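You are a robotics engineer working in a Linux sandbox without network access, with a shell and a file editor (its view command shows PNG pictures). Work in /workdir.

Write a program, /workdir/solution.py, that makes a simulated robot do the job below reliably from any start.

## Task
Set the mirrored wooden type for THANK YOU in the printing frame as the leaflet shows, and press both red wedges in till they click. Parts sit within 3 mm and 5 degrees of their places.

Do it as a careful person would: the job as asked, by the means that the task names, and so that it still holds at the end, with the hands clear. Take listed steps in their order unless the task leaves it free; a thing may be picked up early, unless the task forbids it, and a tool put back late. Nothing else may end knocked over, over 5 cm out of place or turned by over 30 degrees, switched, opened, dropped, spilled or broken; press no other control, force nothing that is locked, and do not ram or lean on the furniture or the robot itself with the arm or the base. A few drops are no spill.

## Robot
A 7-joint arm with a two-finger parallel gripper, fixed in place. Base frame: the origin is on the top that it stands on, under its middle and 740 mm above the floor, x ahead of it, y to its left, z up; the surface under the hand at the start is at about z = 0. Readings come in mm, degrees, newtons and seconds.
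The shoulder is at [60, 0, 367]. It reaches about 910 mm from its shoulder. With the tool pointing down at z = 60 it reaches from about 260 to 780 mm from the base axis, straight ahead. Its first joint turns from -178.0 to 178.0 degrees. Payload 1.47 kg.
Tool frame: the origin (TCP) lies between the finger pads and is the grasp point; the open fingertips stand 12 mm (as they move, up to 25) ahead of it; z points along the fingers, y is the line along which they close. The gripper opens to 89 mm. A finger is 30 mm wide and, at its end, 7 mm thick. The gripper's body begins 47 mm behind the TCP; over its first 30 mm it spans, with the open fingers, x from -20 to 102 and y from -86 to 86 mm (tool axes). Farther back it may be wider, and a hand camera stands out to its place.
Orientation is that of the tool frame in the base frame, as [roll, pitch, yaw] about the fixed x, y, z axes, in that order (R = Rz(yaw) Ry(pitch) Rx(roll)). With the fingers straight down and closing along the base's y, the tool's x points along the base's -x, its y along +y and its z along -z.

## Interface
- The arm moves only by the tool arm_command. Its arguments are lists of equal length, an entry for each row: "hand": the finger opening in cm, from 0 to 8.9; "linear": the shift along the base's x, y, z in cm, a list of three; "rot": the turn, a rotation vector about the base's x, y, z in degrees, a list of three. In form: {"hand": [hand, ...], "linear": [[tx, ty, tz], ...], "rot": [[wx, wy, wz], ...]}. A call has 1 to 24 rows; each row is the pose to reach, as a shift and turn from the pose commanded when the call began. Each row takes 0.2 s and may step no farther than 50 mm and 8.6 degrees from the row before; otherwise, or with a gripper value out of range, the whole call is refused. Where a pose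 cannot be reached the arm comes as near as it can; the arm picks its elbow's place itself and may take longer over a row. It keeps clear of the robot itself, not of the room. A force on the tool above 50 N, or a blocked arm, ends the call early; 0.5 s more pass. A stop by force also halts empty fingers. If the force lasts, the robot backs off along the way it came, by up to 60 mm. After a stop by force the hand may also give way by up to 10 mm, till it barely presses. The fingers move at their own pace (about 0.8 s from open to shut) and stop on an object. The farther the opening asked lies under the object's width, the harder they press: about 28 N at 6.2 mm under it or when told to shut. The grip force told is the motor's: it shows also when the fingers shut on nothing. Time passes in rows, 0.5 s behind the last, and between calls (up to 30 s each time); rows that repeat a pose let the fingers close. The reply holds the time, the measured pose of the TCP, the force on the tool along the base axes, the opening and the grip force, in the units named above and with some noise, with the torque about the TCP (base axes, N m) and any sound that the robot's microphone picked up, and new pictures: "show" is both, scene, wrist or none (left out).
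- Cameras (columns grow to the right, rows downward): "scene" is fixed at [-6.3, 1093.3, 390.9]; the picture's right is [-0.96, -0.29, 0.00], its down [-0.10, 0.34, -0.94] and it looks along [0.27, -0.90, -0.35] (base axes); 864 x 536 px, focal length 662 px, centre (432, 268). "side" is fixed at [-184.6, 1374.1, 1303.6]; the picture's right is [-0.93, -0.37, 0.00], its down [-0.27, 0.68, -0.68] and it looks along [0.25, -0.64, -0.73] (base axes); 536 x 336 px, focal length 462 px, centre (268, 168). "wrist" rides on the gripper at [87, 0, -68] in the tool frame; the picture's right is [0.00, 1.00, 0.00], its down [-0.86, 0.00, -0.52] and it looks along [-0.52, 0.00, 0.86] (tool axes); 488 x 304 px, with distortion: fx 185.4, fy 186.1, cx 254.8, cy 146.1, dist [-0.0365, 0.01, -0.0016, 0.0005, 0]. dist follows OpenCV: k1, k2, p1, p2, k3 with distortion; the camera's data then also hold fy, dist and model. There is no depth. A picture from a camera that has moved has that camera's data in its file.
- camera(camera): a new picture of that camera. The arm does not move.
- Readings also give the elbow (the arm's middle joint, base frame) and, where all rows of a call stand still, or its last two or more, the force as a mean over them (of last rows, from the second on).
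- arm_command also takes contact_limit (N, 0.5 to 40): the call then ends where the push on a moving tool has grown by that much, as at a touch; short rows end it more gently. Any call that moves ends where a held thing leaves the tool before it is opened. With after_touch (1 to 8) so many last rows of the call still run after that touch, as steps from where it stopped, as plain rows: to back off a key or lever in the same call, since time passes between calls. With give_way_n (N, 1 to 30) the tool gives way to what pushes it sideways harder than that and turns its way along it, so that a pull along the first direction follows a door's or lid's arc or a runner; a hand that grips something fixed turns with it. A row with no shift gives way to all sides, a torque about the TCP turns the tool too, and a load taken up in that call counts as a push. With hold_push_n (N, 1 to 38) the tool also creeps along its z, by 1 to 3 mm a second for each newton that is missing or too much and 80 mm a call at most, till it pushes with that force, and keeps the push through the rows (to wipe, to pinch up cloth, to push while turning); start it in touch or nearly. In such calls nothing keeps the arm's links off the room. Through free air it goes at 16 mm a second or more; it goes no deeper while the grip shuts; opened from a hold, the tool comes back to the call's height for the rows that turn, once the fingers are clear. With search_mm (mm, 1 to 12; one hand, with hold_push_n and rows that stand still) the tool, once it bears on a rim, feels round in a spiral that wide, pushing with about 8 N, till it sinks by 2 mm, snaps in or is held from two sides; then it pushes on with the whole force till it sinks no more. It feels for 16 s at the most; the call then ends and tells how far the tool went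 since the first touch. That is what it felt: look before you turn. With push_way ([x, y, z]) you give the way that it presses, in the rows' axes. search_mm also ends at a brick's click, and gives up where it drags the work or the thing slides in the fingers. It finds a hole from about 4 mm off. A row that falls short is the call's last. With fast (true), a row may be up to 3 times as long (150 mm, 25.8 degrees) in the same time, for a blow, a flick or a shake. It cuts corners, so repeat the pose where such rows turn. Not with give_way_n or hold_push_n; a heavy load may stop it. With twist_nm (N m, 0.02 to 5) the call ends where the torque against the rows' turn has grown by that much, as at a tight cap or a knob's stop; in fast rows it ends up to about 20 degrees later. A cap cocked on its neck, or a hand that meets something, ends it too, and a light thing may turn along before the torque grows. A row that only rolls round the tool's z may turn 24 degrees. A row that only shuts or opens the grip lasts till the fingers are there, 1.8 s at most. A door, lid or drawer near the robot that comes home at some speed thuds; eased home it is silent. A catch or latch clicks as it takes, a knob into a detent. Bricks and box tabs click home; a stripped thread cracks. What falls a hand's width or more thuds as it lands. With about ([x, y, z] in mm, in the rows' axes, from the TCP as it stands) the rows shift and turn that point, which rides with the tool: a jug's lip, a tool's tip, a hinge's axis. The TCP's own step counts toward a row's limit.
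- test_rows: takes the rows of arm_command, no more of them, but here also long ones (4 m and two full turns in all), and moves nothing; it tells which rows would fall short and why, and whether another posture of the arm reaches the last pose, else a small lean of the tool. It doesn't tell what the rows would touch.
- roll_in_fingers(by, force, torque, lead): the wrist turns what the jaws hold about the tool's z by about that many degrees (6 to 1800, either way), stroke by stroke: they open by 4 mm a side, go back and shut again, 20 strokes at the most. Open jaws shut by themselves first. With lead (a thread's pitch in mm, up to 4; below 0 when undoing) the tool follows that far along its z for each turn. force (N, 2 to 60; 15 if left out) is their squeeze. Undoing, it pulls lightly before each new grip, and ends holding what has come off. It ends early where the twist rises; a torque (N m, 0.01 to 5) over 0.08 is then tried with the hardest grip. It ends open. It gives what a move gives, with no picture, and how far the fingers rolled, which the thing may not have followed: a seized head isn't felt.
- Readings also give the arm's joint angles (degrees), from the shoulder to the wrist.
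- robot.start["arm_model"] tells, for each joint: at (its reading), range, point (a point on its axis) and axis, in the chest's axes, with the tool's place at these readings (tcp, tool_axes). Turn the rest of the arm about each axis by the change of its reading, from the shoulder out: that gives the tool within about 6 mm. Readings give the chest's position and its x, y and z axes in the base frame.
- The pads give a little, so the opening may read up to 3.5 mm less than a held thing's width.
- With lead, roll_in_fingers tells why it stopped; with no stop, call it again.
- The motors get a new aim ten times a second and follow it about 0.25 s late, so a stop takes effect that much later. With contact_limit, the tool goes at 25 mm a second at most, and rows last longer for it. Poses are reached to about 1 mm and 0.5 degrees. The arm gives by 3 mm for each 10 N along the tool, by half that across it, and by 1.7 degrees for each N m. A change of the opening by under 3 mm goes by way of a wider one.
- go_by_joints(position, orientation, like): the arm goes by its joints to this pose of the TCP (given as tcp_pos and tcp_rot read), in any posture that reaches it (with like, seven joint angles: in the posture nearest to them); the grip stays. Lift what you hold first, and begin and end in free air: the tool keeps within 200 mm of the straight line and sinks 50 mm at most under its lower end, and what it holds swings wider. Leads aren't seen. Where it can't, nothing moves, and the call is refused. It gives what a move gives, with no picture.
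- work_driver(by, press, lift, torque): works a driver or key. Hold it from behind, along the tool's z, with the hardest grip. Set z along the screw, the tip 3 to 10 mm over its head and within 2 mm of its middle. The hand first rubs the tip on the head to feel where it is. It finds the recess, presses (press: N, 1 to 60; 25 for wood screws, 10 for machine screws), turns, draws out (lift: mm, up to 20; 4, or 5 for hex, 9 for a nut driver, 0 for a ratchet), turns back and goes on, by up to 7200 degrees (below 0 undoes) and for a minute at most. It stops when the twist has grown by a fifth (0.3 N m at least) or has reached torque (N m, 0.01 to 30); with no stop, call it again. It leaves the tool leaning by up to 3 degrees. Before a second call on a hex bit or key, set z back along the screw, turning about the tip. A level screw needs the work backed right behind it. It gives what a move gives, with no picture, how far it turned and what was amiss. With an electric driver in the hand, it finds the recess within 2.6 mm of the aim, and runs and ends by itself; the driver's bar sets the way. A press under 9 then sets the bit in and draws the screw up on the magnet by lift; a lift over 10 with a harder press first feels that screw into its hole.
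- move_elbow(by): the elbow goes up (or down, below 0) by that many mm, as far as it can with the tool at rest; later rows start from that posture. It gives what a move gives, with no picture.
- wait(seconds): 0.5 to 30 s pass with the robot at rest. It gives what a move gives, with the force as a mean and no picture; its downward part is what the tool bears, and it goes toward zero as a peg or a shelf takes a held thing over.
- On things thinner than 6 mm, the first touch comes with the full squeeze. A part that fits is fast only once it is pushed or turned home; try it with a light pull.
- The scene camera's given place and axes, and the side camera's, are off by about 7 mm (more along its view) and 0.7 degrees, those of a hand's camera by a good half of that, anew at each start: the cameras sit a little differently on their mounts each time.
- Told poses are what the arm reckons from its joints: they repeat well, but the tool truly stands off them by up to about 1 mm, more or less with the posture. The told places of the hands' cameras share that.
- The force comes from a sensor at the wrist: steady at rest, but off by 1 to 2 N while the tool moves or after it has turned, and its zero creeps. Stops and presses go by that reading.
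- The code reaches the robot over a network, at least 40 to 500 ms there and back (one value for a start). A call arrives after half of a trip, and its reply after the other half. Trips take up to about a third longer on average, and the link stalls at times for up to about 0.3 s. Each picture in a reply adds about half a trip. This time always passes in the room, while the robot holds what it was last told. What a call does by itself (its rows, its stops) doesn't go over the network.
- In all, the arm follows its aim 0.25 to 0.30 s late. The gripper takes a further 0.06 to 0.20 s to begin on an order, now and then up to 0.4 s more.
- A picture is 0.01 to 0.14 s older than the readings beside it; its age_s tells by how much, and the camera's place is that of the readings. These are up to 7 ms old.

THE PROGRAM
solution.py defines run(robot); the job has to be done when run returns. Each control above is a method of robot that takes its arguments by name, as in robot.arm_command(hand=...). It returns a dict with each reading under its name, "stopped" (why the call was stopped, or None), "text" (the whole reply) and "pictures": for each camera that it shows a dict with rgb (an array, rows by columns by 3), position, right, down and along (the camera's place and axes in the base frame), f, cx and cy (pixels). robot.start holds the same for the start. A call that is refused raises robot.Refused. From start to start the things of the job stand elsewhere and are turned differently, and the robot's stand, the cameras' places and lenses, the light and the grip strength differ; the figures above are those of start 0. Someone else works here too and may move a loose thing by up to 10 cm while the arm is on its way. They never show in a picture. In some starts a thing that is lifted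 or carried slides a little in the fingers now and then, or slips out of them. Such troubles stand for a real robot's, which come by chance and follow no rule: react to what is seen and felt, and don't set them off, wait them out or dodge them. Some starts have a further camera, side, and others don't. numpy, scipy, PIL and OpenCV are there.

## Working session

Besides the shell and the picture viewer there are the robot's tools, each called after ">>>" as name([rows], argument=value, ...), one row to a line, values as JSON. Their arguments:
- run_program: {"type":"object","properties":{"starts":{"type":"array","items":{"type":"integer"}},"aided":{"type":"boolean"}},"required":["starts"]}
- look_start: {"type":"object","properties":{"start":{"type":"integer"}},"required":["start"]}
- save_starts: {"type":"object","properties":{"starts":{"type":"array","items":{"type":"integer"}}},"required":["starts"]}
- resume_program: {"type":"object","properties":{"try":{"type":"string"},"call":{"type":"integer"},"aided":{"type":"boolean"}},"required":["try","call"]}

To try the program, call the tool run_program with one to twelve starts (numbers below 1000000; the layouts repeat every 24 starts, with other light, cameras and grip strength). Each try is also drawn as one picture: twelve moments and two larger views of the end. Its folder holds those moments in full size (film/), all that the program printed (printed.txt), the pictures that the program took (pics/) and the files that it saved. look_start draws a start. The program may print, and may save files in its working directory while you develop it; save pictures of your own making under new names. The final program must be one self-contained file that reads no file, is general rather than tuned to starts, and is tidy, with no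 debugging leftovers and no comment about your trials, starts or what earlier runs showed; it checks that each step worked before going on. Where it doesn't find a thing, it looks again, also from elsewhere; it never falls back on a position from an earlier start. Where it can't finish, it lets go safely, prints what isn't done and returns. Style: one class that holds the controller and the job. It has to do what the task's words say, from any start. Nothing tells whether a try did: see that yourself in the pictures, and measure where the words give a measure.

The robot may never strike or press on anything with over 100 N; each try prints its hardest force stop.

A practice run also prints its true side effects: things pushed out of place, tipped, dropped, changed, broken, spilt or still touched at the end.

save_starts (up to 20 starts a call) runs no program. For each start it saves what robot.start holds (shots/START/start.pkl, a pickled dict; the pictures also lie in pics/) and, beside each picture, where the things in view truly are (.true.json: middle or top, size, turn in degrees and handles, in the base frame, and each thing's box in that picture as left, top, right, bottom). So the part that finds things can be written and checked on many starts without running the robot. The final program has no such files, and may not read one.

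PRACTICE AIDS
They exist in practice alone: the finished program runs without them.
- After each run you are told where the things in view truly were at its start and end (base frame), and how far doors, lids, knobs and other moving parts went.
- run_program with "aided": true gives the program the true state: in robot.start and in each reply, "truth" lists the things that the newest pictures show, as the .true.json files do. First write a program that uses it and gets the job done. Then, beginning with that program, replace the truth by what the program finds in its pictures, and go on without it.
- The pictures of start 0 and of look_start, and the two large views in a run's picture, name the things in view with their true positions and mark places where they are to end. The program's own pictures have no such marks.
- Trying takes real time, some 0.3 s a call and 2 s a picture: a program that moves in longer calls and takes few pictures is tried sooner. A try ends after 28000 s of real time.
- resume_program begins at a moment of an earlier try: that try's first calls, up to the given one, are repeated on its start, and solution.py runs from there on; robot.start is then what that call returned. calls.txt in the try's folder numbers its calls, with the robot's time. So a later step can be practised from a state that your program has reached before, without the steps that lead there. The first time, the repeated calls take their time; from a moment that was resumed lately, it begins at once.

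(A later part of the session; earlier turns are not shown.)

```bash
cd /workdir && cat build.sh && wc -l src/*.py && cat src/head.py src/job.py
```

```text
#!/bin/bash
# build.sh [final]
cd /workdir
if [ "$1" = final ]; then
  cat src/head.py src/job.py src/plan.py src/move.py src/see.py src/tail.py | grep -v 'debug(' | grep -v 'self.reply = reply' > solution.py
else
  cat src/head.py src/job.py src/plan.py src/move.py src/see.py src/debug.py > solution.py
fi
python3 -m py_compile solution.py && wc -l solution.py
   32 src/debug.py
  257 src/head.py
  470 src/job.py
   92 src/move.py
  236 src/plan.py
  464 src/see.py
    4 src/tail.py
 1555 total
"""Sets the mirrored type for THANK YOU in the printing frame and locks both rows.

Lengths are in mm, angles in degrees, and poses are 4 x 4 matrices in the robot's base frame.
A piece's own axes start in the middle of its foot: z is up and y points to the top of its
letter. The frame's x runs along the rows, away from the red bar, and its y to the top row.
"""
from functools import lru_cache
from itertools import islice, product

import cv2
import numpy as np
from numpy.linalg import inv, norm
from scipy.optimize import least_squares
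from scipy.spatial.transform import Rotation

# The leaflet's rows, each from the closed end of the frame on. D is the diamond block.
ROWS = ((33.5, "THANK"), (-33.5, "YOUD"))
WEDGE = "wedge"

# The frame and its pieces.
FRAME_X, FRAME_Y, WALL_TOP, FLOOR, ROW_END = 104.7, 68.0, 18.0, 8.0, 90.6
FRAME_BOX = ((-FRAME_X, -FRAME_Y, 0.0), (FRAME_X, FRAME_Y, WALL_TOP))
RED_BAR = (FRAME_BOX[0], (-ROW_END, FRAME_Y, WALL_TOP))
FRAME_PARTS = [RED_BAR, ((ROW_END, -FRAME_Y, 0.0), FRAME_BOX[1]), (FRAME_BOX[0], (FRAME_X, FRAME_Y, FLOOR)),
               *(((-FRAME_X, near, 0.0), (FRAME_X, far, WALL_TOP))
                 for near, far in ((-FRAME_Y, -54), (-13, 13), (54, FRAME_Y)))]
SIZE = {kind: np.array([width, 40.0, 23.0]) for kind, width in
        dict(T=30, H=33, A=34, N=35, K=32, Y=34, O=36, U=31, D=64, E=29, L=28).items()}
SIZE[WEDGE] = np.array([16.0, 39.0, 21.0])
SHOULDER_Z = 21.0  # the wooden face on which a letter stands
WEDGE_PROFILE = [(-4.5, 0), (4.5, 0), (8, 11.5), (8, 21), (-8, 21), (-8, 11.5)]
SYMMETRIC = ("H", "N", "O", "D", WEDGE)

# Outlines of the raised faces as seen from above: counterclockwise, holes clockwise.
GLYPHS = {
    "T": [[(-3.25, -17.5), (3.25, -17.5), (3.25, 11), (12.5, 11), (12.5, 17.5), (-12.5, 17.5),
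           (-12.5, 11), (-3.25, 11)]],
    "H": [[(-14, -17.5), (-7.5, -17.5), (-7.5, -3.25), (7.5, -3.25), (7.5, -17.5), (14, -17.5),
           (14, 17.5), (7.5, 17.5), (7.5, 3.25), (-7.5, 3.25), (-7.5, 17.5), (-14, 17.5)]],
    "A": [[(-14.5, -17.5), (-8.6, -17.5), (-5.9, -10), (5.9, -10), (8.6, -17.5), (14.5, -17.5),
           (14.5, -15), (3.7, 17.5), (-3.7, 17.5), (-14.5, -15)],
          [(-3.6, -3.5), (0, 6.5), (3.6, -3.5)]],
    "N": [[(-15, -17.5), (-8.9, -17.5), (8.5, 4.6), (8.5, -17.5), (15, -17.5), (15, 17.5),
           (8.9, 17.5), (-8.5, -4.6), (-8.5, 17.5), (-15, 17.5)]],
    "K": [[(13.5, 17.5), (7, 17.5), (7, 4.6), (-6.6, 17.5), (-13.5, 17.5), (-13.5, 15.2), (2.3, 0),
           (-13.5, -15.2), (-13.5, -17.5), (-6.6, -17.5), (7, -4.6), (7, -17.5), (13.5, -17.5)]],
    "Y": [[(-3.25, -17.5), (3.25, -17.5), (3.25, -1.3), (14.5, 14.3), (14.5, 17.5), (8.8, 17.5),
           (0, 5.3), (-8.8, 17.5), (-14.5, 17.5), (-14.5, 14.3), (-3.25, -1.3)]],
    "O": [[(-8.5, -17.5), (8.5, -17.5), (15.5, -10.5), (15.5, 10.5), (8.5, 17.5), (-8.5, 17.5),
           (-15.5, 10.5), (-15.5, -10.5)],
          [(-6, -11), (-9, -8), (-9, 8), (-6, 11), (6, 11), (9, 8), (9, -8), (6, -11)]],
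    "U": [[(-13, 17.5), (-13, -11), (-6.8, -17.5), (6.8, -17.5), (13, -11), (13, 17.5), (6.5, 17.5),
           (6.5, -8.5), (4, -11), (-4, -11), (-6.5, -8.5), (-6.5, 17.5)]],
    "D": [[(12, 0), (0, 17), (-12, 0), (0, -17)], [(28, 0), (21, 10), (14, 0), (21, -10)],
          [(-14, 0), (-21, 10), (-28, 0), (-21, -10)]],
    "E": [[(-12, -17.5), (12, -17.5), (12, 17.5), (-12, 17.5), (-12, 11), (5.5, 11), (5.5, 3.25),
           (-8.3, 3.25), (-8.3, -3.25), (5.5, -3.25), (5.5, -11), (-12, -11)]],
    "L": [[(-11.5, -17.5), (11.5, -17.5), (11.5, 17.5), (5, 17.5), (5, -11), (-11.5, -11)]],
}

# The leaflet's stand, from the middle of the sheet's lower edge. Behind it comes the wall.
SHEET_HALF, SHEET_LENGTH, SHEET_LEAN = 210.0, 300.0, 28.0
SHEET_BOX = ((-SHEET_HALF - 8, -8, 0), (SHEET_HALF + 8, 150, SHEET_LENGTH + 15))
WALL_BOX = ((-2000, 180, 0), (2000, 2000, 2000))
CLOSE = 270.0        # a piece seen from nearer than this is known well enough to be grasped
WORK_RADIUS = 560.0  # how far from the frame pieces are looked for

# What the table shows of the frame and of the sheet: colour, x from and to, y from and to, weight.
FRAME_STENCIL = [("red", -106, -89, -64, 64, 1.5), ("forme", -84, 100, -62, 62, 1.0),
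                 ("cloth", -100, 100, 80, 100, 0.4), ("cloth", -100, 100, -100, -80, 0.4),
                 ("cloth", 117, 137, -64, 64, 0.4), ("cloth", -137, -117, -64, 64, 0.4)]
SHEET_STENCIL = [("paper", -205, 205, 0, 20, 1.5), ("cloth", -205, 205, -20, 0, 1.5),
                 ("cloth", -270, -212, -15, 10, 0.6), ("cloth", 212, 270, -15, 10, 0.6)]
CLOTH_RGB = np.array([135.0, 156.0, 130.0])
CELL = 4.0
MAP_X, MAP_Y = np.arange(-400, 1100, CELL), np.arange(-1000, 1100, CELL)

# The robot: boxes are (low corner, high corner).
SHOULDER = np.array([60.0, 0.0, 367.0])
PLATE = ((-135, -132, 62), (136, 217, 101))
COLUMN = ((0, -60, 101), (120, 60, 420))
HAND_BOXES = [((-22, -50, -70), (28, 50, -47)), ((-36, -52, -150), (38, 52, -70)),
              ((-57, -20, -118), (-30, 20, -70)), ((74, -14, -100), (112, 14, -60)),
              ((38, -8, -135), (80, 8, -85)), ((-42, -42, -290), (42, 42, -150))]
CAMERA_AT, CAMERA_AXIS = np.array([87.0, 0.0, -68.0]), np.array([-0.52, 0.0, 0.86])
WRIST_BACK, WRIST_ASIDE, ARM_LENGTH, TWIST_LIMIT = 246.6, 76.0, 642.0, 165.0
OPENINGS, TIP_LEADS = (0, 20, 34, 40, 46, 55, 65, 89), (24.4, 25.4, 24.8, 24.2, 23.5, 22, 20.2, 12.3)
WIDE_OPEN = 88.0
TIP_HEIGHT = 12.0  # of the fingertips over a held piece's foot: they stay above the frame's walls
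LIFT = 45.0        # of a carried piece's foot over the table
HOVER = 55.0       # of the hand over a grasp, while it looks


def pose(position=(0, 0, 0), turn=(0, 0, 0)):
    """The pose with this position and rotation vector."""
    matrix = np.eye(4)
    matrix[:3, :3] = cv2.Rodrigues(np.radians(np.array(turn, float)))[0]
    matrix[:3, 3] = position
    return matrix


def flat(x, y, z=0.0, yaw=0.0):
    """An upright pose."""
    return pose((x, y, z), (0, 0, yaw))


def downward(x, y, z, yaw):
    """A tool pose with the fingers straight down and the camera on the side that yaw names."""
    return flat(x, y, z, yaw) @ np.diag([1.0, -1.0, -1.0, 1.0])


def apply(matrix, points):
    return np.asarray(points, float) @ matrix[:3, :3].T + matrix[:3, 3]


def turn_of(matrix):
    return Rotation.from_matrix(matrix[:3, :3]).as_rotvec(degrees=True)


def raised(matrix, height):
    return pose((0, 0, height)) @ matrix


def backed(tool, distance):
    """A tool pose moved upward, square to the line along which the fingers close."""
    way = (0, 0, 1) - tool[:3, 1] * tool[2, 1]
    return pose(distance * way / norm(way)) @ tool


def apart(first, second):
    """The distance and the angle between two poses."""
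    return norm(first[:3, 3] - second[:3, 3]), norm(turn_of(inv(first) @ second))


def yaw_of(matrix):
    return np.degrees(np.arctan2(matrix[1, 0] - matrix[0, 1], matrix[0, 0] + matrix[1, 1]))


def tilt_of(matrix):
    return np.degrees(np.arccos(np.clip(matrix[2, 2], -1, 1)))


def wrap(angle, period=360.0):
    return (angle + period / 2) % period - period / 2


def corners(box):
    return np.array(list(product(*zip(*box))), float)


def skin(box, spacing):
    """Points spread over the surface of a box."""
    axes = [np.linspace(a, b, int(np.ceil((b - a) / spacing)) + 1) for a, b in zip(*box)]
    points = np.stack(np.meshgrid(*axes), -1).reshape(-1, 3)
    return points[(np.isclose(points, box[0]) | np.isclose(points, box[1])).any(1)]


def box_of(kind):
    x, y, z = SIZE[kind]
    return (-x / 2, -y / 2, 0.0), (x / 2, y / 2, z)


def box_distance(points, where, box):
    """Signed distance of points from a box that stands at the pose where."""
    low, high = np.asarray(box, float)
    out = np.abs(apply(inv(where), points) - (low + high) / 2) - (high - low) / 2
    return norm(np.maximum(out, 0), axis=-1) + np.minimum(out.max(-1), 0)


def solid_of(kind):
    if kind == WEDGE:
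        return np.array([(x, y, z) for x, z in WEDGE_PROFILE for y in (-19.5, 19.5)], float)
    return corners(box_of(kind))


@lru_cache(maxsize=None)
def surface_of(kind):
    """The middles of small cells on a piece's faces, from the piece's centre, and their normals."""
    cells = []
    for axis, sign in product(range(3), (1, -1)):
        ticks = [[sign / 2] if other == axis else (np.arange(count) + 0.5) / count - 0.5
                 for other, count in enumerate(np.round(SIZE[kind] / 3.5))]
        cells += [(SIZE[kind] * cell, sign * np.eye(3)[axis]) for cell in product(*ticks)]
    points, normals = np.moveaxis(np.array(cells), 1, 0)
    middle = SIZE[kind][2] / 2
    if kind == WEDGE:
        half, height = np.transpose(WEDGE_PROFILE[1:4])
        points[:, 0] *= np.interp(points[:, 2] + middle, height, half / half[-1])
    else:
        points[:, 2] = np.minimum(points[:, 2], SHOULDER_Z + normals[:, 2] - middle)
    return points, normals


def centre_of(piece):
    return apply(piece.pose, (0, 0, SIZE[piece.kind][2] / 2))


def polar(point):
    """Distance and bearing of a point from the arm's first axis."""
    x, y = np.subtract(point[:2], SHOULDER[:2])
    return np.hypot(x, y), np.degrees(np.arctan2(y, x))


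def from_polar(radius, bearing, z):
    return apply(flat(*SHOULDER[:2], 0, bearing), (radius, 0, z))


def twist_of(tool):
    """The last joint's angle for a tool pose, with the elbow upright."""
    return wrap(polar(tool[:3, 3])[1] - yaw_of(tool @ downward(0, 0, 0, 0)))


def in_reach(tool):
    wrist = apply(tool, (0, 0, -WRIST_BACK))
    inward = SHOULDER - wrist
    inward -= tool[:3, 2] * (inward @ tool[:3, 2])
    span = norm(wrist + WRIST_ASIDE * inward / norm(inward) - SHOULDER)
    return span < ARM_LENGTH and abs(twist_of(tool)) < TWIST_LIMIT


def tip_lead(opening):
    return np.interp(opening, OPENINGS, TIP_LEADS)


def setting_hold(kind, side):
    """The tool's pose on a piece that is being set: across its length, and clear of the piece before it."""
    width, length, _ = SIZE[kind]
    return downward(min(0, width / 2 - 18), 0, TIP_HEIGHT + tip_lead(length), side)


def finger_boxes(opening):
    """Fingertip, finger and linkage of both sides, in the tool's frame."""
    inner, tip = opening / 2, tip_lead(opening)
    one = [((-15, inner, tip - 16), (15, inner + 7.5, tip)),
           ((-15, inner, tip - 45), (15, inner + 13, tip - 16)),
           ((-18, inner + 3, tip - 62), (18, inner + 24, tip - 42)),
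           ((-18, inner + 15, -90), (18, 55 + 0.35 * opening, tip - 58))]
    return one + [((a[0], -b[1], a[2]), (b[0], -a[1], b[2])) for a, b in one]


@lru_cache(maxsize=None)
def hand_skin(opening):
    return np.concatenate([skin(box, 8) for box in finger_boxes(opening)[::4]]
                          + [skin(box, 18) for box in finger_boxes(opening) + HAND_BOXES])


class Record:
    """A few named values."""

    def __init__(self, **values):
        self.__dict__.update(values)


class Setback(Exception):
    """A step did not work."""


class Typesetter:
    """Finds the frame and the pieces, and sets them in the leaflet's order."""

    def __init__(self, robot):
        self.robot = robot
        self.shapes, self.templates = self.make_shapes(), self.make_templates()
        self.mount, self.tint = np.eye(4), CLOTH_RGB
        self.frame = self.sheet = self.wall = self.held = None
        self.astray = None  # the kind of the piece in work, from its pick until it is set or found again
        self.slots = self.make_slots()
        self.loose, self.leads, self.searched, self.views = [], [], [], []
        self.heard, self.knocks = "", 0
        self.note(robot.start)
        self.aim, self.opening = self.tool, min(self.width, WIDE_OPEN)

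    # ------------------------------------------------------------------ the job

    @staticmethod
    def make_slots():
        """The places in the frame, in the order of the work."""
        letters, wedges = [], []
        for y, kinds in ROWS:
            edge = ROW_END
            for kind in kinds:
                letters.append((kind, edge - SIZE[kind][0] / 2, y))
                edge -= SIZE[kind][0]
            wedges.append((WEDGE, (edge - ROW_END) / 2, y))
        return [Record(kind=kind, x=x, y=y, short=0, filled=False) for kind, x, y in letters + wedges]

    def seat(self, slot):
        """Where a slot's piece is to stand for now: short of its place, if the next one is to push it home."""
        return self.frame @ flat(slot.x - slot.short, slot.y, FLOOR)

    def run(self):
        letters, wedges = self.slots[:-2], self.slots[-2:]
        try:
            self.survey()
            for again in (False, True, True):
                for slot in letters:
                    if not slot.filled:
                        self.astray = slot.kind if again else None
                        self.fill(slot)
                if self.check_forme(letters):
                    break
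            else:
                raise Setback("the rows are not as the leaflet shows")
            for slot in wedges:
                self.fill(slot)
            if not self.check_forme(self.slots):
                raise Setback("a piece has left its place")
            print("THANK YOU is set and both wedges have clicked.")
        except (Setback, self.robot.Refused) as trouble:
            missing = ", ".join(slot.kind for slot in self.slots if not slot.filled)
            print(f"Not done: {trouble}. Still to set: {missing or 'nothing'}.")
        self.withdraw()

    def fill(self, slot):
        """Brings a piece into its slot, by way of the table where it has to be taken up anew."""
        troubles, slot.short = [], self.shortfall(slot)
        for _ in range(16):
            try:
                if self.astray:
                    self.recover()
                plan = self.fetch(slot)
                if plan.put is None:
                    return self.insert(slot)
                self.put_down(plan.put)
            except Setback as trouble:
                print(f"{slot.kind}: {trouble}.")
                troubles.append(str(trouble))
                if self.knocks > 2 or troubles.count(str(trouble)) > 4:
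                    break
        raise Setback(f"{slot.kind} could not be set")

    def fetch(self, slot):
        """Looks at the piece for a slot from just above it, and picks it up."""
        self.straighten_arm()
        for _ in range(6):
            piece = self.locate(slot.kind)
            plan = self.plan_setting(piece, slot) or self.plan_staging(piece, slot)
< truncated lines 356-477 >
...  if self.aim[2, 3] < 80:
            self.move(backed(self.aim, 80 - self.aim[2, 3]))
        if self.held is not None:
            self.put_aside()
        self.searched = []
        self.leads.append(apply(self.tool, (0, 0, 20)))
        self.take_stock(self.look())

    def check_slot(self, slot, view):
        """Whether a slot holds its piece; if this picture leaves a doubt, others are taken."""
        for twist in (None, -70, 70):
            if twist is not None:
                view = self.look_at(self.seat(slot)[:3, 3], 180, twist)
            if view is not None and self.follow_frame(view, (slot.kind, self.seat(slot))):
                if self.sits_right(view, slot):
                    return True
        return False

    def check_forme(self, slots):
        """Looks at the pieces in these slots once more; tells whether all sit right."""
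        view = self.look_at(self.frame[:3, 3], 200)
        for slot in slots:
            slot.filled = self.check_slot(slot, view)
        return all(slot.filled for slot in slots)

    def withdraw(self):
        """Lets go of what is held, on the table, and takes the hand away."""
        try:
            if self.held is not None:
                self.recover()
            self.move(raised(self.aim, max(200 - self.aim[2, 3], 0)))
        except (Setback, self.robot.Refused) as trouble:
            print(f"The hand could not be taken away: {trouble}.")

    # ------------------------------------------------------------------ knowing where things are

    def survey(self):
        """Finds the frame and the leaflet, and looks at the frame from all sides."""
        views = [self.read_picture(picture, name == "wrist")
                 for name, picture in self.robot.start["pictures"].items()]
        x, y, _ = self.tool[:3, 3]
        for twist in (90, 0, -90, -150, 150, 0):
            sheet, sheet_score = self.find_on_table(views, SHEET_STENCIL, 0)
            frame, score = self.find_on_table(views, FRAME_STENCIL, 15)
            debug('survey', frame[:2, 3], yaw_of(frame), score, sheet[:2, 3], yaw_of(sheet), sheet_score)
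            if score > 0.33 and sheet_score > 0.4:
                self.place_furniture(frame, sheet)
                self.straighten_arm()
                if self.calibrate(views):
                    return
            self.move(raised(self.aim, max(380 - self.aim[2, 3], 0)))
            self.move(downward(x, y, 380, polar((x, y))[1] - twist))
            views.append(self.look())
        raise Setback("the printing frame and its leaflet were not found")

    def place_furniture(self, frame, sheet):
        self.frame, self.sheet = frame, sheet
        self.wall = flat(*sheet[:3, 3], yaw_of(sheet) + np.clip(wrap(yaw_of(frame) - yaw_of(sheet)), -8, 8))

    def calibrate(self, views):
        """Measures how the hand camera sits on its mount, then the frame and the pieces round it."""
        first, side = len(self.views), np.sign(twist_of(self.aim)) or 1
        stations = [(130, 330, 30), (50, 230, -30), (-40, 320, -30), (-120, 250, 30),
                    (-80, 300, 150), (0, 300, 100), (0, 300, -100), (80, 300, -150)]
        for count, (twist, distance, along) in enumerate(stations, 1):
            self.look_at(apply(self.frame, (along, 0, 0)), distance, side * twist)
            if count >= 4 and self.fit_mount(self.views[first:]) >= 6:
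                break
        close = self.views[first:]
        views += close
        self.fit_mount(close)
        for view in views:
            view.hidden = self.hand_mask(view)
        frame, _ = self.find_on_table(close, FRAME_STENCIL, 15, self.frame)
        frame, share = self.fit(close, "frame", frame, (20, 20, 0, 0, 0, 3), (12, 6, 3, 1.5))
        debug('calibrated', frame[:2, 3], yaw_of(frame), share, self.mount[:3, 3], turn_of(self.mount))
        if share < 0.5:
            return False
        sheet, _ = self.find_on_table(views, SHEET_STENCIL, 0, self.sheet)
        sheet, share = self.fit(close, "sheet", sheet, (15, 15, 0, 0, 0, 3), (12, 6, 3, 1.5))
        debug('sheet', sheet[:2, 3], yaw_of(sheet), share)
        self.place_furniture(frame, sheet)
        for view in views:
            self.take_stock(view)
        return True

    def locate(self, kind):
        """The best known loose piece of a kind; looks round for it if none is known."""
        around = [apply(self.frame @ flat(0, 0, 0, yaw), (320, 0, 0)) for yaw in range(0, 360, 36)]
        around = [self.frame[:3, 3]] + [point for point in around if self.in_work_area(point)]
        doubtful = [centre_of(piece) for piece in self.loose if piece.range >= CLOSE]
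        asked = False
        for _ in range(40):
            known = [piece for piece in self.loose if piece.kind == kind]
            if known and self.astray != WEDGE:
                return max(known, key=lambda piece: piece.examined + piece.match
                           - apart(piece.pose, self.tool)[0] / 2000)
            if not self.leads and not asked:
                asked = True
                self.take_stock(self.look("scene"))
            points = self.leads or doubtful or around
            if not points:
                break
            point = points.pop(np.argmin([2 * norm(point - self.tool[:3, 3]) + norm(point - self.frame[:3, 3])
                                          for point in points]))
            debug('search', kind, point, len(self.leads), len(doubtful), len(around))
            view = self.look_at(point, 320 if points is around else 220)
            self.searched.append(point)
            if view is not None:
                self.take_stock(view)
                for stray in self.strays(view, kind == WEDGE):
                    if self.astray and not self.has_found(kind) and norm(stray[:2] - point[:2]) < 60:
                        self.examine(kind, stray)
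        self.astray = kind
        raise Setback("the piece was not found")

    def has_found(self, kind):
        return kind != WEDGE and any(piece.kind == kind and piece.range < CLOSE for piece in self.loose)

    def examine(self, kind, point):
        """Looks at an unknown thing from four sides, to see if it is this piece and how it lies."""
        views = []
        for twist in np.array([135, 45, -45, -135]) * (np.sign(twist_of(self.aim)) or 1):
            view = self.look_at(point, 240, twist, np.array([-0.7, 0.0, 0.7]))
            if view is not None:
                views.append(view)
                self.take_stock(view)
                if self.has_found(kind):
                    return
        if len(views) > 1:
            where, quality = self.find_pose(kind, views, point)
            debug('examined', kind, point, 'views', len(self.views), len(views), '->', apply(where, (0, 0, SIZE[kind][2] / 2)), 'up', where[2, :3] * 100, 'yaw', yaw_of(where), 'q', quality, keep(self, kind, views, point))
            if quality > 0.4:
                if tilt_of(where) < 7 and abs(where[2, 3]) < 3:
                    where = flat(*where[:2, 3], 0, yaw_of(where))
                self.loose.append(Record(kind=kind, pose=where, match=quality, range=0.0, examined=True))
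                self.astray = None

    def forget(self, piece):
        self.loose.remove(piece)
        self.leads.append(centre_of(piece))
        if piece.examined:
            self.astray = piece.kind

    def in_work_area(self, point):
        return (norm(point - self.frame[:3, 3]) < WORK_RADIUS and polar(point)[0] < 920
                and all(box_distance(point + (0, 0, 70), where, box) > 0 for where, box in
                        ((np.eye(4), PLATE), (self.sheet_face(), SHEET_BOX), (self.wall, WALL_BOX))))

    def look(self, camera="wrist"):
        reply = self.robot.camera(camera=camera)
        view = self.read_picture(reply["pictures"][camera], camera == "wrist")
        if view.on_hand:
            self.views.append(view)
        return view

    def look_at(self, point, distance, twist=None, sight=CAMERA_AXIS):
        """A picture of a place on the table, with about this twist of the wrist; None if there is no way."""
        twist = twist_of(self.aim) if twist is None else twist
        twists = sorted(range(-150, 151, 30), key=lambda other: abs(other - twist))
        for lean, further, turn in product((0, 30), (0, 80), [twist] + twists):
            tool = flat(0, 0, 0, polar(point)[1]) @ pose(turn=(0, -lean, 0)) @ downward(0, 0, 0, -turn)
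            tool[:3, 3] = (*point[:2], 0) - apply(tool, CAMERA_AT + (distance + further) * sight)
            if polar(tool[:3, 3])[0] > 230 and in_reach(tool) and self.clearance(tool, WIDE_OPEN) > 15:
                self.travel(tool, WIDE_OPEN)
                return self.look()
        return None

    def set_pieces(self):
        return [(slot.kind, self.seat(slot)) for slot in self.slots if slot.filled]

    def loose_pieces(self):
        return [(piece.kind, piece.pose) for piece in self.loose]

    def take_stock(self, view):
        """Brings the loose pieces, and the leads to unknown ones, up to date with a picture."""
        if view.on_hand:
            for piece in [piece for piece in self.loose if self.is_gone(view, piece)]:
                self.forget(piece)
            ignore = (self.off_table_mask(view) | self.without(view, self.set_pieces()).hidden
                      | self.cover(view, [apply(self.frame, corners(FRAME_BOX))], 1))
            # One picture doesn't tell whether a wedge that has been handled still stands upright.
            wedges = self.find_wedges(view, ignore) if self.astray != WEDGE else []
            for piece in self.find_letters(view, ignore) + wedges:
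                piece.range, piece.examined = apart(piece.pose, self.camera(view))[0], False
                rivals = [old for old in self.loose if norm(centre_of(old) - centre_of(piece)) < 22]
                if self.in_work_area(centre_of(piece)) and all(
                        piece.range < max(old.range, CLOSE) and not old.examined for old in rivals):
                    self.loose = [old for old in self.loose if old not in rivals] + [piece]
                    piece.view = view  # debug(
        leads = self.leads + [point for point in self.strays(view, False) + self.strays(view, True)
                              if all(norm(point[:2] - old[:2]) > 40 for old in self.searched)]
        known, self.leads = [centre_of(piece) for piece in self.loose], []
        for point in reversed(leads):
            if all(norm(point[:2] - other[:2]) > 25 for other in known + self.leads):
                self.leads.append(point)
        debug('  stock', ' '.join(f'{p.kind[0]}({p.pose[0,3]:.0f},{p.pose[1,3]:.0f},{p.match:.2f})' for p in self.loose if getattr(p, 'view', 0) is view), len(self.loose), 'leads', [tuple(int(a) for a in p[:2]) for p in self.leads])

    def known_mask(self, view, red):
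        """The pixels of the known things that are red, or else of those that are wooden."""
        solids = [apply(where, solid_of(kind)) for kind, where in self.set_pieces() + self.loose_pieces()
                  if (kind == WEDGE) == red]
        return self.cover(view, solids + [apply(self.frame, corners(RED_BAR))] * red, 2)

    def strays(self, view, red):
        """Places where a picture shows something red, or else wooden, that is not known."""
        frame = self.cover(view, [apply(self.frame, corners(FRAME_BOX))], 1 if view.on_hand else 12)
        ignore = self.off_table_mask(view) | self.known_mask(view, red) | frame * (not view.on_hand)
        beside = ~(ignore | frame | self.known_mask(view, not red))
        found = []
        for point, patch in self.blobs(view, view.colour["red" if red else "wood"] & ~ignore, 12):
            ring = cv2.dilate(patch.astype(np.uint8), np.ones((15, 15), np.uint8)).astype(bool) & ~patch & beside
            if self.in_work_area(point) and (
                    (patch & frame).any() or (view.colour["cloth"] & ring).sum() > 0.5 * ring.sum()):
                found.append(point)
        return found

    def share_of(self, view, colour, points):
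        return self.sample(view.colour[colour], self.project(view, points)[None]).mean()

    def is_gone(self, view, piece):
        core = 0.6 * surface_of(piece.kind)[0] @ piece.pose[:3, :3].T + centre_of(piece)
        return self.share_of(view, "cloth", core) > 0.65

    def follow_frame(self, view, *others):
        """Measures the frame anew, past its pieces and these others; tells whether it has stayed."""
        bare = self.without(view, self.set_pieces() + self.loose_pieces() + list(others))
        frame, share = self.fit([bare], "frame", self.frame, (2, 2, 0.7, 0, 0, 1))
        debug('  frame', (inv(self.frame) @ frame)[:3, 3], yaw_of(inv(self.frame) @ frame), share)
        if share > 0.5:
            self.frame = flat(*frame[:2, 3], 0, yaw_of(frame))
            return True
        self.move(raised(self.aim, max(220 - self.aim[2, 3], 0)))
        views = [self.look(), self.look("scene")]
        frame, _ = self.find_on_table(views, FRAME_STENCIL, 15)
        frame, share = self.fit(views[:1], "frame", frame, (20, 20, 0, 0, 0, 3), (12, 6, 3, 1.5))
        if share < 0.5:
            raise Setback("the frame is not where it was")
        self.frame = frame
        return False

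    def follow_grip(self, view):
        """Measures how the held piece sits between the fingers."""
        kind, expected = self.held.kind, view.tool @ self.held.grip
        best, best_share = None, 0.0
        slides = product((0, -4, 4), (0, -4, -8, 4), (0, -10, 10, -20, 20))
        for x, z, pitch in sorted(slides, key=lambda slide: norm(slide * np.array([1, 1, 0.4]))):
            guess = expected @ pose((x, 0, z + TIP_HEIGHT), (0, pitch, 0)) @ pose((0, 0, -TIP_HEIGHT))
            where, share = self.fit([view], kind, guess, (3, 1, 3, 0, 6, 1), (3, 2, 1.5))
            if share > best_share + 0.03 and apart(where, guess)[0] < 5:
                best, best_share = where, share
            if best_share > 0.72:
                break
        if best is not None: debug('  grip', (inv(expected) @ best)[:3, 3], turn_of(inv(expected) @ best), best_share, (x, z, pitch))
        if best_share < 0.5:
            raise Setback("the piece has slid in the fingers")
        self.held.grip = inv(view.tool) @ best

    def sits_right(self, view, slot):
        seat = self.seat(slot)
        if slot.kind == WEDGE:
            top = apply(seat, skin(box_of(WEDGE), 6) * (0.7, 0.7, 0) + (0, 0, SIZE[WEDGE][2]))
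            debug('  sits', slot.kind, self.share_of(view, "red", top))
            return self.share_of(view, "red", top) > 0.85
        where, _ = self.fit([view], slot.kind, seat, (3, 3, 0, 0, 0, 4), (4, 2, 1.5))
        distance, angle = apart(seat, where)
        debug('  sits', slot.kind, (inv(seat) @ where)[:2, 3], angle, self.likeness(view, slot.kind, where))
        return self.likeness(view, slot.kind, where) > 0.75 and distance < 2.4 and angle < 3.5
```

```bash
cd /workdir && cat src/plan.py src/move.py
```

```text
    # ------------------------------------------------------------------ planning

    def things_on_table(self, but=None):
        """Poses and boxes of the frame's parts and of the pieces, but for one."""
        pieces = self.set_pieces() + [(piece.kind, piece.pose) for piece in self.loose if piece is not but]
        return [(self.frame, box) for box in FRAME_PARTS] + [(where, box_of(kind)) for kind, where in pieces]

    def obstacles(self, but=None):
        """Poses and boxes of all that the hand must keep clear of."""
        things = [(np.eye(4), np.array(PLATE) + [[-4], [4]]), (np.eye(4), COLUMN)]
        if self.frame is not None:
            things += [(self.sheet_face(), SHEET_BOX), (self.wall, WALL_BOX)] + self.things_on_table(but)
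        return things

    def clearance(self, tool, opening, load=None, but=None):
        """How near the hand, with any load, comes to anything: 20 at the most."""
        points = hand_skin(round(opening))
        if load is not None:
            points = np.concatenate([points, apply(load.grip, skin(box_of(load.kind), 10))])
        points = apply(tool, points)
        room, low, high = min(20.0, points[:, 2].min()), points.min(0) - 20, points.max(0) + 20
        for where, box in self.obstacles(but):
            bounds = apply(where, corners(box))
            if (bounds.max(0) > low).all() and (bounds.min(0) < high).all():
                near = points[points[:, 2] < bounds[:, 2].max() + 20]
                room = box_distance(near, where, box).min(initial=room)
        return room

    def best_opening(self, pick, width):
        """The opening that leaves the fingers the most room round a piece, and that room."""
        openings = [min(width + extra, WIDE_OPEN) for extra in (16, 10, 26)]
        rooms = [min(self.clearance(backed(pick, up), opening) for up in (0, 15, HOVER)) for opening in openings]
        best = np.argmax(np.minimum(rooms, 6))
        return openings[best], rooms[best]

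    def shortfall(self, slot):
        """How far before its place a piece has to be let go, for the hand to keep off the robot's stand."""
        behind = [other.kind for other in self.slots if other.y == slot.y and other.x < slot.x]
        for short in range(0, int(sum(SIZE[kind][0] for kind in behind[1:])) - 5, 5):
            tools = [self.frame @ flat(slot.x - short, slot.y, FLOOR) @ setting_hold(slot.kind, side)
                     for side in (180, 0)]
            if any(box_distance(apply(tool, hand_skin(50)), np.eye(4), PLATE).min() > 7 for tool in tools):
                return short
        return 0

    def setting_grasps(self, piece, slot):
        """Upright grasps across a piece's length, with which it can go straight into its slot."""
        length, plans = SIZE[piece.kind][1], []
        flips = (0, 180) if piece.kind in SYMMETRIC else (0,)
        for flip, side in product(flips if tilt_of(piece.pose) < 5 else (), (180, 0)):
            hold = setting_hold(piece.kind, side)
            pick, put = piece.pose @ flat(0, 0, 0, flip) @ hold, self.seat(slot) @ hold
            if in_reach(pick) and in_reach(put) and self.clearance(raised(put, 20), length, but=piece) > 3:
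                opening, room = self.best_opening(pick, length)
                turning = abs(twist_of(pick) - twist_of(self.aim)) + abs(twist_of(put) - twist_of(pick))
                strain = max(abs(twist_of(pick)), abs(twist_of(put)), 130) - 130
                if room > 1.2 and self.clearance(pick, length, but=piece) > 0.8:
                    plans.append(Record(piece=piece, pick=pick, grip=inv(hold), opening=opening, width=length,
                                        put=None, cost=turning / 100 + strain / 10 + (side == 0) - min(room, 6)))
        return sorted(plans, key=lambda plan: plan.cost)

    def plan_setting(self, piece, slot):
        plans = self.setting_grasps(piece, slot)
        return next((plan for plan in plans if self.arm_reaches(plan.pick, plan.opening)), None)

    def plan_staging(self, piece, slot):
        """A grasp and a free spot from which the piece is easier to take: upright if that can be done."""
        spots, (x, y, z) = self.free_spots(centre_of(piece)), np.eye(3)
        for ups in [(z,)] + [(x, -x, y, -y), (-z,)] * int(tilt_of(piece.pose) > 20):
            plans = islice(self.any_grasps(piece, ups), 60)
            for plan in islice((plan for plan in plans if self.arm_reaches(plan.pick, plan.opening)), 5):
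                plan.put = self.plan_put(plan, spots, slot)
                if plan.put is not None:
                    return plan
        return None

    def any_grasps(self, piece, ups):
        """Grasps of a piece as it lies that let it be stood with one of these of its axes up."""
        def effort(option):
            axis, _, lean, skew, tip = option
            return abs(lean) + skew ** 2 / 10 + 2.5 * abs(tip) + 30 * (piece.kind == WEDGE and axis == 0)

        centre = centre_of(piece)
        options = product(range(3), (1, -1), range(-35, 61, 5), range(-30, 31, 15), (0, 15, -15))
        for axis, sign, lean, skew, tip in sorted(options, key=effort):
            across = sign * piece.pose[:3, axis]
            if abs(across[2]) > 0.75:
                continue
            side = np.cross(across, (0, 0, -1)) / np.hypot(*across[:2])
            square = pose(centre)
            square[:3, :3] = np.stack([side, across, np.cross(side, across)], 1)
            square = square @ pose(turn=(0, lean, 0)) @ pose((0, 0, -tip_lead(SIZE[piece.kind][axis])))
            amiss = flat(*centre, skew) @ pose(turn=tip * side) @ pose(-centre)
            for up in ups:
                if self.leans_to_stand(piece.kind, inv(square) @ piece.pose, up) and in_reach(amiss @ square):
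                    plan = self.fit_fingers(piece, square, amiss, axis, up)
                    if plan is not None:
                        yield plan

    @staticmethod
    def leans_to_stand(kind, grip, up):
        """The tool's lean at which a held piece stands with this axis up, and its lean for letting go.

        A piece may be let go on an edge from which it is sure to settle. None if the hand can't lean so far.
        """
        x, y, z = grip[:3, :3] @ up
        lean, settling = np.degrees(np.arctan2(x, -z)), 22 if up[2] and kind != WEDGE else 8
        eased = lean - np.clip(lean - np.clip(lean, -20, 45), -settling, settling)
        return (lean, eased) if abs(y) < 0.3 and -31 < eased < 53 else None

    def fit_fingers(self, piece, square, amiss, axis, up):
        """Shifts a grasp until the fingers have room, both now and when the piece is stood down."""
        width, height = SIZE[piece.kind][axis], SIZE[piece.kind][2]
        if self.clearance(backed(amiss @ square, 14), width + 10, but=piece) < -4:
            return None
        points, normals = surface_of(piece.kind)
        face = points[normals[:, axis] > 0] + (0, 0, height / 2)
        for lift, aside in sorted(product((0, 3, 6, 10, 14), (0, 5, -5, 11, -11)), key=norm):
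            tool = backed(square, lift) @ pose((aside, 0, 0))
            pick, grip = amiss @ tool, inv(tool) @ piece.pose
            x, _, z = apply(grip, face).T
            put = self.standing(piece.kind, grip, np.zeros(3), 0, self.leans_to_stand(piece.kind, grip, up)[1])
            if (((np.abs(x) < 15) & (z < tip_lead(width))).mean() > 0.25
                    and apply(put, hand_skin(round(width)))[:, 2].min() > 3.5
                    and self.clearance(pick, width, but=piece) > 1.5 and in_reach(pick)):
                opening, room = self.best_opening(pick, width)
                if room > 2:
                    return Record(piece=piece, pick=pick, grip=grip, opening=opening, width=width, up=up)
        return None

    @staticmethod
    def standing(kind, grip, point, twist, lean):
        """The tool pose, with this twist and lean, at which a held piece touches the table at a point."""
        tool = downward(0, 0, 0, polar(point)[1] - twist) @ pose(turn=(0, lean, 0))
        solid = apply(tool @ grip, solid_of(kind))
        return pose(point - np.r_[solid.mean(0)[:2], solid[:, 2].min()]) @ tool

    def plan_put(self, plan, spots, slot=None):
        """A tool pose that stands a grasped piece on a spot; with a slot, one that helps on the way there."""
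        kind, before, refusals = plan.piece.kind, twist_of(plan.pick), 0
        lean, eased = self.leans_to_stand(kind, plan.grip, plan.up) or (0, 0)
        twists = sorted(range(-150, 151, 15), key=lambda twist: abs(twist - before) + abs(twist * eased) / 25)
        for point, twist in product(spots, twists):
            put = self.standing(kind, plan.grip, point, twist, eased)
            stood = Record(kind=kind, pose=self.standing(kind, plan.grip, point, twist, lean) @ plan.grip)
            if (in_reach(put) and self.clearance(put, min(plan.width + 16, WIDE_OPEN), but=plan.piece) > 3
                    and (slot is None or self.is_handy(stood, slot))):
                if self.arm_reaches(put, plan.width):
                    return put
                refusals += 1
                if refusals > 8:
                    break
        return None

    def is_handy(self, piece, slot):
        """Whether a piece that stands like this can be set, or else be rolled toward or away from the base."""
        if tilt_of(piece.pose) < 45:
            return bool(self.setting_grasps(piece, slot))
        x, y, _ = centre_of(piece)
        radius, bearing = polar((x, y))
        outward = (flat(0, 0, 0, -bearing) @ piece.pose)[0, 2 if tilt_of(piece.pose) < 135 else 0]
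        return abs(outward) > 0.94 and 400 < radius < 570 and all(
            self.clearance(downward(x, y, 45, bearing) @ pose(turn=(0, lean, 0)), 60) > 5 for lean in (-25, 50))

    def free_spots(self, near):
        """Points on the bare table, first those that are near and not across the frame."""
        def way(point):
            over_frame = box_distance(np.linspace(near, point, 12) * (1, 1, 0), self.frame, FRAME_BOX) < 1
            return norm(point - near) + 0.3 * norm(point - self.frame[:3, 3]) + 30 * over_frame.sum()

        bearing = polar(self.frame[:3, 3])[1]
        points = [from_polar(radius, bearing + np.degrees(aside / radius), 0)
                  for radius in range(330, 671, 42) for aside in range(-420, 421, 42)]
        return list(islice(filter(self.is_bare, sorted(points, key=way)), 25))

    def is_bare(self, point):
        """Whether there is room for a piece and the fingers here, as the pictures last showed it."""
        if not self.in_work_area(point) or any(
                box_distance(point + (0, 0, 10), where, box) < 55 for where, box in self.obstacles()):
            return False
        x, y = np.meshgrid(*[np.linspace(-38, 38, 8)] * 2)
        patch, bare = point + np.stack([x, y, 0 * x], -1), np.zeros(x.shape, bool)
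        for view in self.views:
            pixels = self.project(view, patch)
            shown = self.sample(view.hidden, pixels, 1.0) < 0.5
            bare[shown] = self.sample(view.colour["cloth"], pixels)[shown] > 0.5
        return bare.mean() > 0.95

    @staticmethod
    def swing(start, goal, step):
        """Tool poses from start to goal that go round the base and keep the wrist off its stop."""
        (r0, b0), (r1, b1) = polar(start[:3, 3]), polar(goal[:3, 3])
        turn = (b1 - twist_of(goal)) - (b0 - twist_of(start))
        if apart(start, goal)[1] < 10:
            turn = wrap(turn)
        lean = turn_of(flat(0, 0, 0, -turn) @ goal @ inv(start))
        length = norm([r1 - r0, max(r0, r1) * np.radians(b1 - b0), goal[2, 3] - start[2, 3]])
        count = int(np.ceil(max(length / step, (abs(turn) + norm(lean)) / 7.5, 1)))
        path = []
        for share in np.arange(1, count + 1) / count:
            tool = flat(0, 0, 0, turn * share) @ pose(turn=lean * share) @ start
            tool[:3, 3] = from_polar(*(np.array([r0, b0, start[2, 3]]) * (1 - share)
                                       + np.array([r1, b1, goal[2, 3]]) * share))
            path.append(tool)
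        return path

    def route(self, goal, opening):
        """The lowest way to a tool pose that touches nothing, or None."""
        def room(tool):
            return self.clearance(tool, opening, self.held)

        needed = min(8, room(self.aim) - 1, room(goal) - 1)
        for height, nearest, farthest in ((0, 240, 680), (0, 330, 560), (170, 330, 560), (340, 330, 560)):
            stops = []
            for tool in (self.aim, goal):
                radius, bearing = polar(tool[:3, 3])
                stops.append(tool.copy())
                stops[-1][:3, 3] = from_polar(np.clip(radius, nearest, farthest), bearing, max(tool[2, 3], height))
            stops = [self.aim, goal] if not height and apart(self.aim, goal)[0] < 80 and nearest < 300 else [
                self.aim, *stops, goal]
            path = [tool for a, b in zip(stops, stops[1:]) if max(apart(a, b)) > 1e-3
                    for tool in self.swing(a, b, 30 if self.held else 45)] or [goal]
            if all(room(tool) >= needed for tool in path):
                return path
        return None

    def arm_reaches(self, tool, opening):
        """Asks the robot whether it can follow the way to a tool pose."""
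        path = self.route(backed(tool, HOVER), opening)
        if path is None:
            return False
        path = path[::-1][::len(path) // 20 + 1][::-1] + [tool]
        text = self.robot.test_rows(**self.rows(path, opening))["text"]
        if "every row" not in text: debug('  test', tool[:3, 3], twist_of(tool), text[:200])
        return "fall short" not in text

    # ------------------------------------------------------------------ moving

    def note(self, reply):
        """Takes over the readings of a reply."""
        self.tool = pose(reply["tcp_pos"])
        self.tool[:3, :3] = Rotation.from_euler("xyz", reply["tcp_rot"], degrees=True).as_matrix()
        self.width, self.joints = reply["gripper_width"], reply["joint angles"]
        self.force = np.array(reply["force"])
        self.heard += str(reply.get("heard", ""))
        self.reply = reply

    def rows(self, path, opening):
        turns = [np.zeros(3)]
        for tool in path:
            short = turn_of(tool @ inv(self.aim))
            long = short * (1 - 360 / max(norm(short), 1e-6))
            turns.append(long if norm(long - turns[-1]) < norm(short - turns[-1]) else short)
        return dict(hand=[float(opening) / 10] * len(path), rot=np.array(turns[1:]).tolist(),
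                    linear=[((tool[:3, 3] - self.aim[:3, 3]) / 10).tolist() for tool in path])

    def follow(self, path, **options):
        """Sends the arm along tool poses; tells whether a touch stopped it."""
        for first in range(0, len(path), 22):
            part, before = path[first:first + 22], self.aim
            reply = self.robot.arm_command(**self.rows(part, self.opening), **options)
            self.note(reply)
            stopped = reply["stopped"] or ("out of reach" if "out of reach" in reply["text"] else "")
            touched = "as much as was asked" in stopped
            self.aim = part[-1]
            if touched:
                way = self.aim[:3, 3] - before[:3, 3]
                self.aim = pose(way * ((self.tool[:3, 3] - self.aim[:3, 3]) @ way) / (way @ way)) @ self.aim
            elif stopped:
                self.aim = self.tool
            if stopped and not touched or 'heard' in reply: debug('  !!', reply['text'].replace('\n', '; '))
            if self.held is not None and (self.width < self.held.width - 5 or "left the tool" in stopped):
                self.held = None
                self.leads.append((before[:3, 3] + 2 * self.tool[:3, 3]) / 3)
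                raise Setback("the piece slipped out of the fingers")
            if stopped and not touched:
                self.knocks += "reach" not in stopped
                raise Setback(f"the arm was stopped ({stopped})")
            if touched:
                return True
        return False

    def move(self, goal, opening=None):
        """Goes straight to a tool pose, through free air."""
        self.glide(self.swing(self.aim, goal, 25), opening)

    def travel(self, goal, opening=None):
        """Goes to a tool pose round whatever is in the way."""
        path = self.route(goal, self.width if opening is None else opening)
        if path is None:
            raise Setback("there is no free way for the hand")
        self.glide(path, opening)

    def glide(self, path, opening):
        if opening is not None:
            self.opening = opening
        self.follow(path + path[-1:])
        # In free air the readings tell how far the reckoned aim has drifted from the robot's own.
        error = inv(self.aim) @ self.tool
        self.aim = self.aim @ pose(0.3 * error[:3, 3], 0.3 * turn_of(error))

    def feel(self, goal, limit, step):
        """Goes to a tool pose in short steps; tells whether a touch stopped it."""
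        return self.follow(self.swing(self.aim, goal, step), contact_limit=limit)

    def set_fingers(self, opening):
        self.opening = max(opening, 0)
        self.follow([self.aim] * 2)

    def straighten_arm(self):
        """Brings the elbow upright, high over the table, if the posture has strayed from that."""
        if max(abs(self.joints[2]), abs(self.joints[4]), abs(self.joints[6] - twist_of(self.tool))) < 40 and abs(
                self.joints[6]) < TWIST_LIMIT + 5:
            return
        debug('straighten', self.joints)
        radius, bearing = polar(self.frame[:3, 3])
        twist = np.clip(wrap(self.joints[6]), -140, 140)
        above = downward(*from_polar(np.clip(radius, 380, 520), bearing, 370), bearing - twist)
        self.travel(above)
        try:
            self.note(self.robot.go_by_joints(position=above[:3, 3].tolist(),
                                              orientation=[180.0, 0.0, float(wrap(bearing - twist))],
                                              like=[float(bearing), 0, 0, 120, 0, 60, float(twist)]))
        except self.robot.Refused as refusal:
            print(f"The arm keeps its posture: {refusal}.")
        self.aim = self.tool
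        debug('   ->', self.joints)
```

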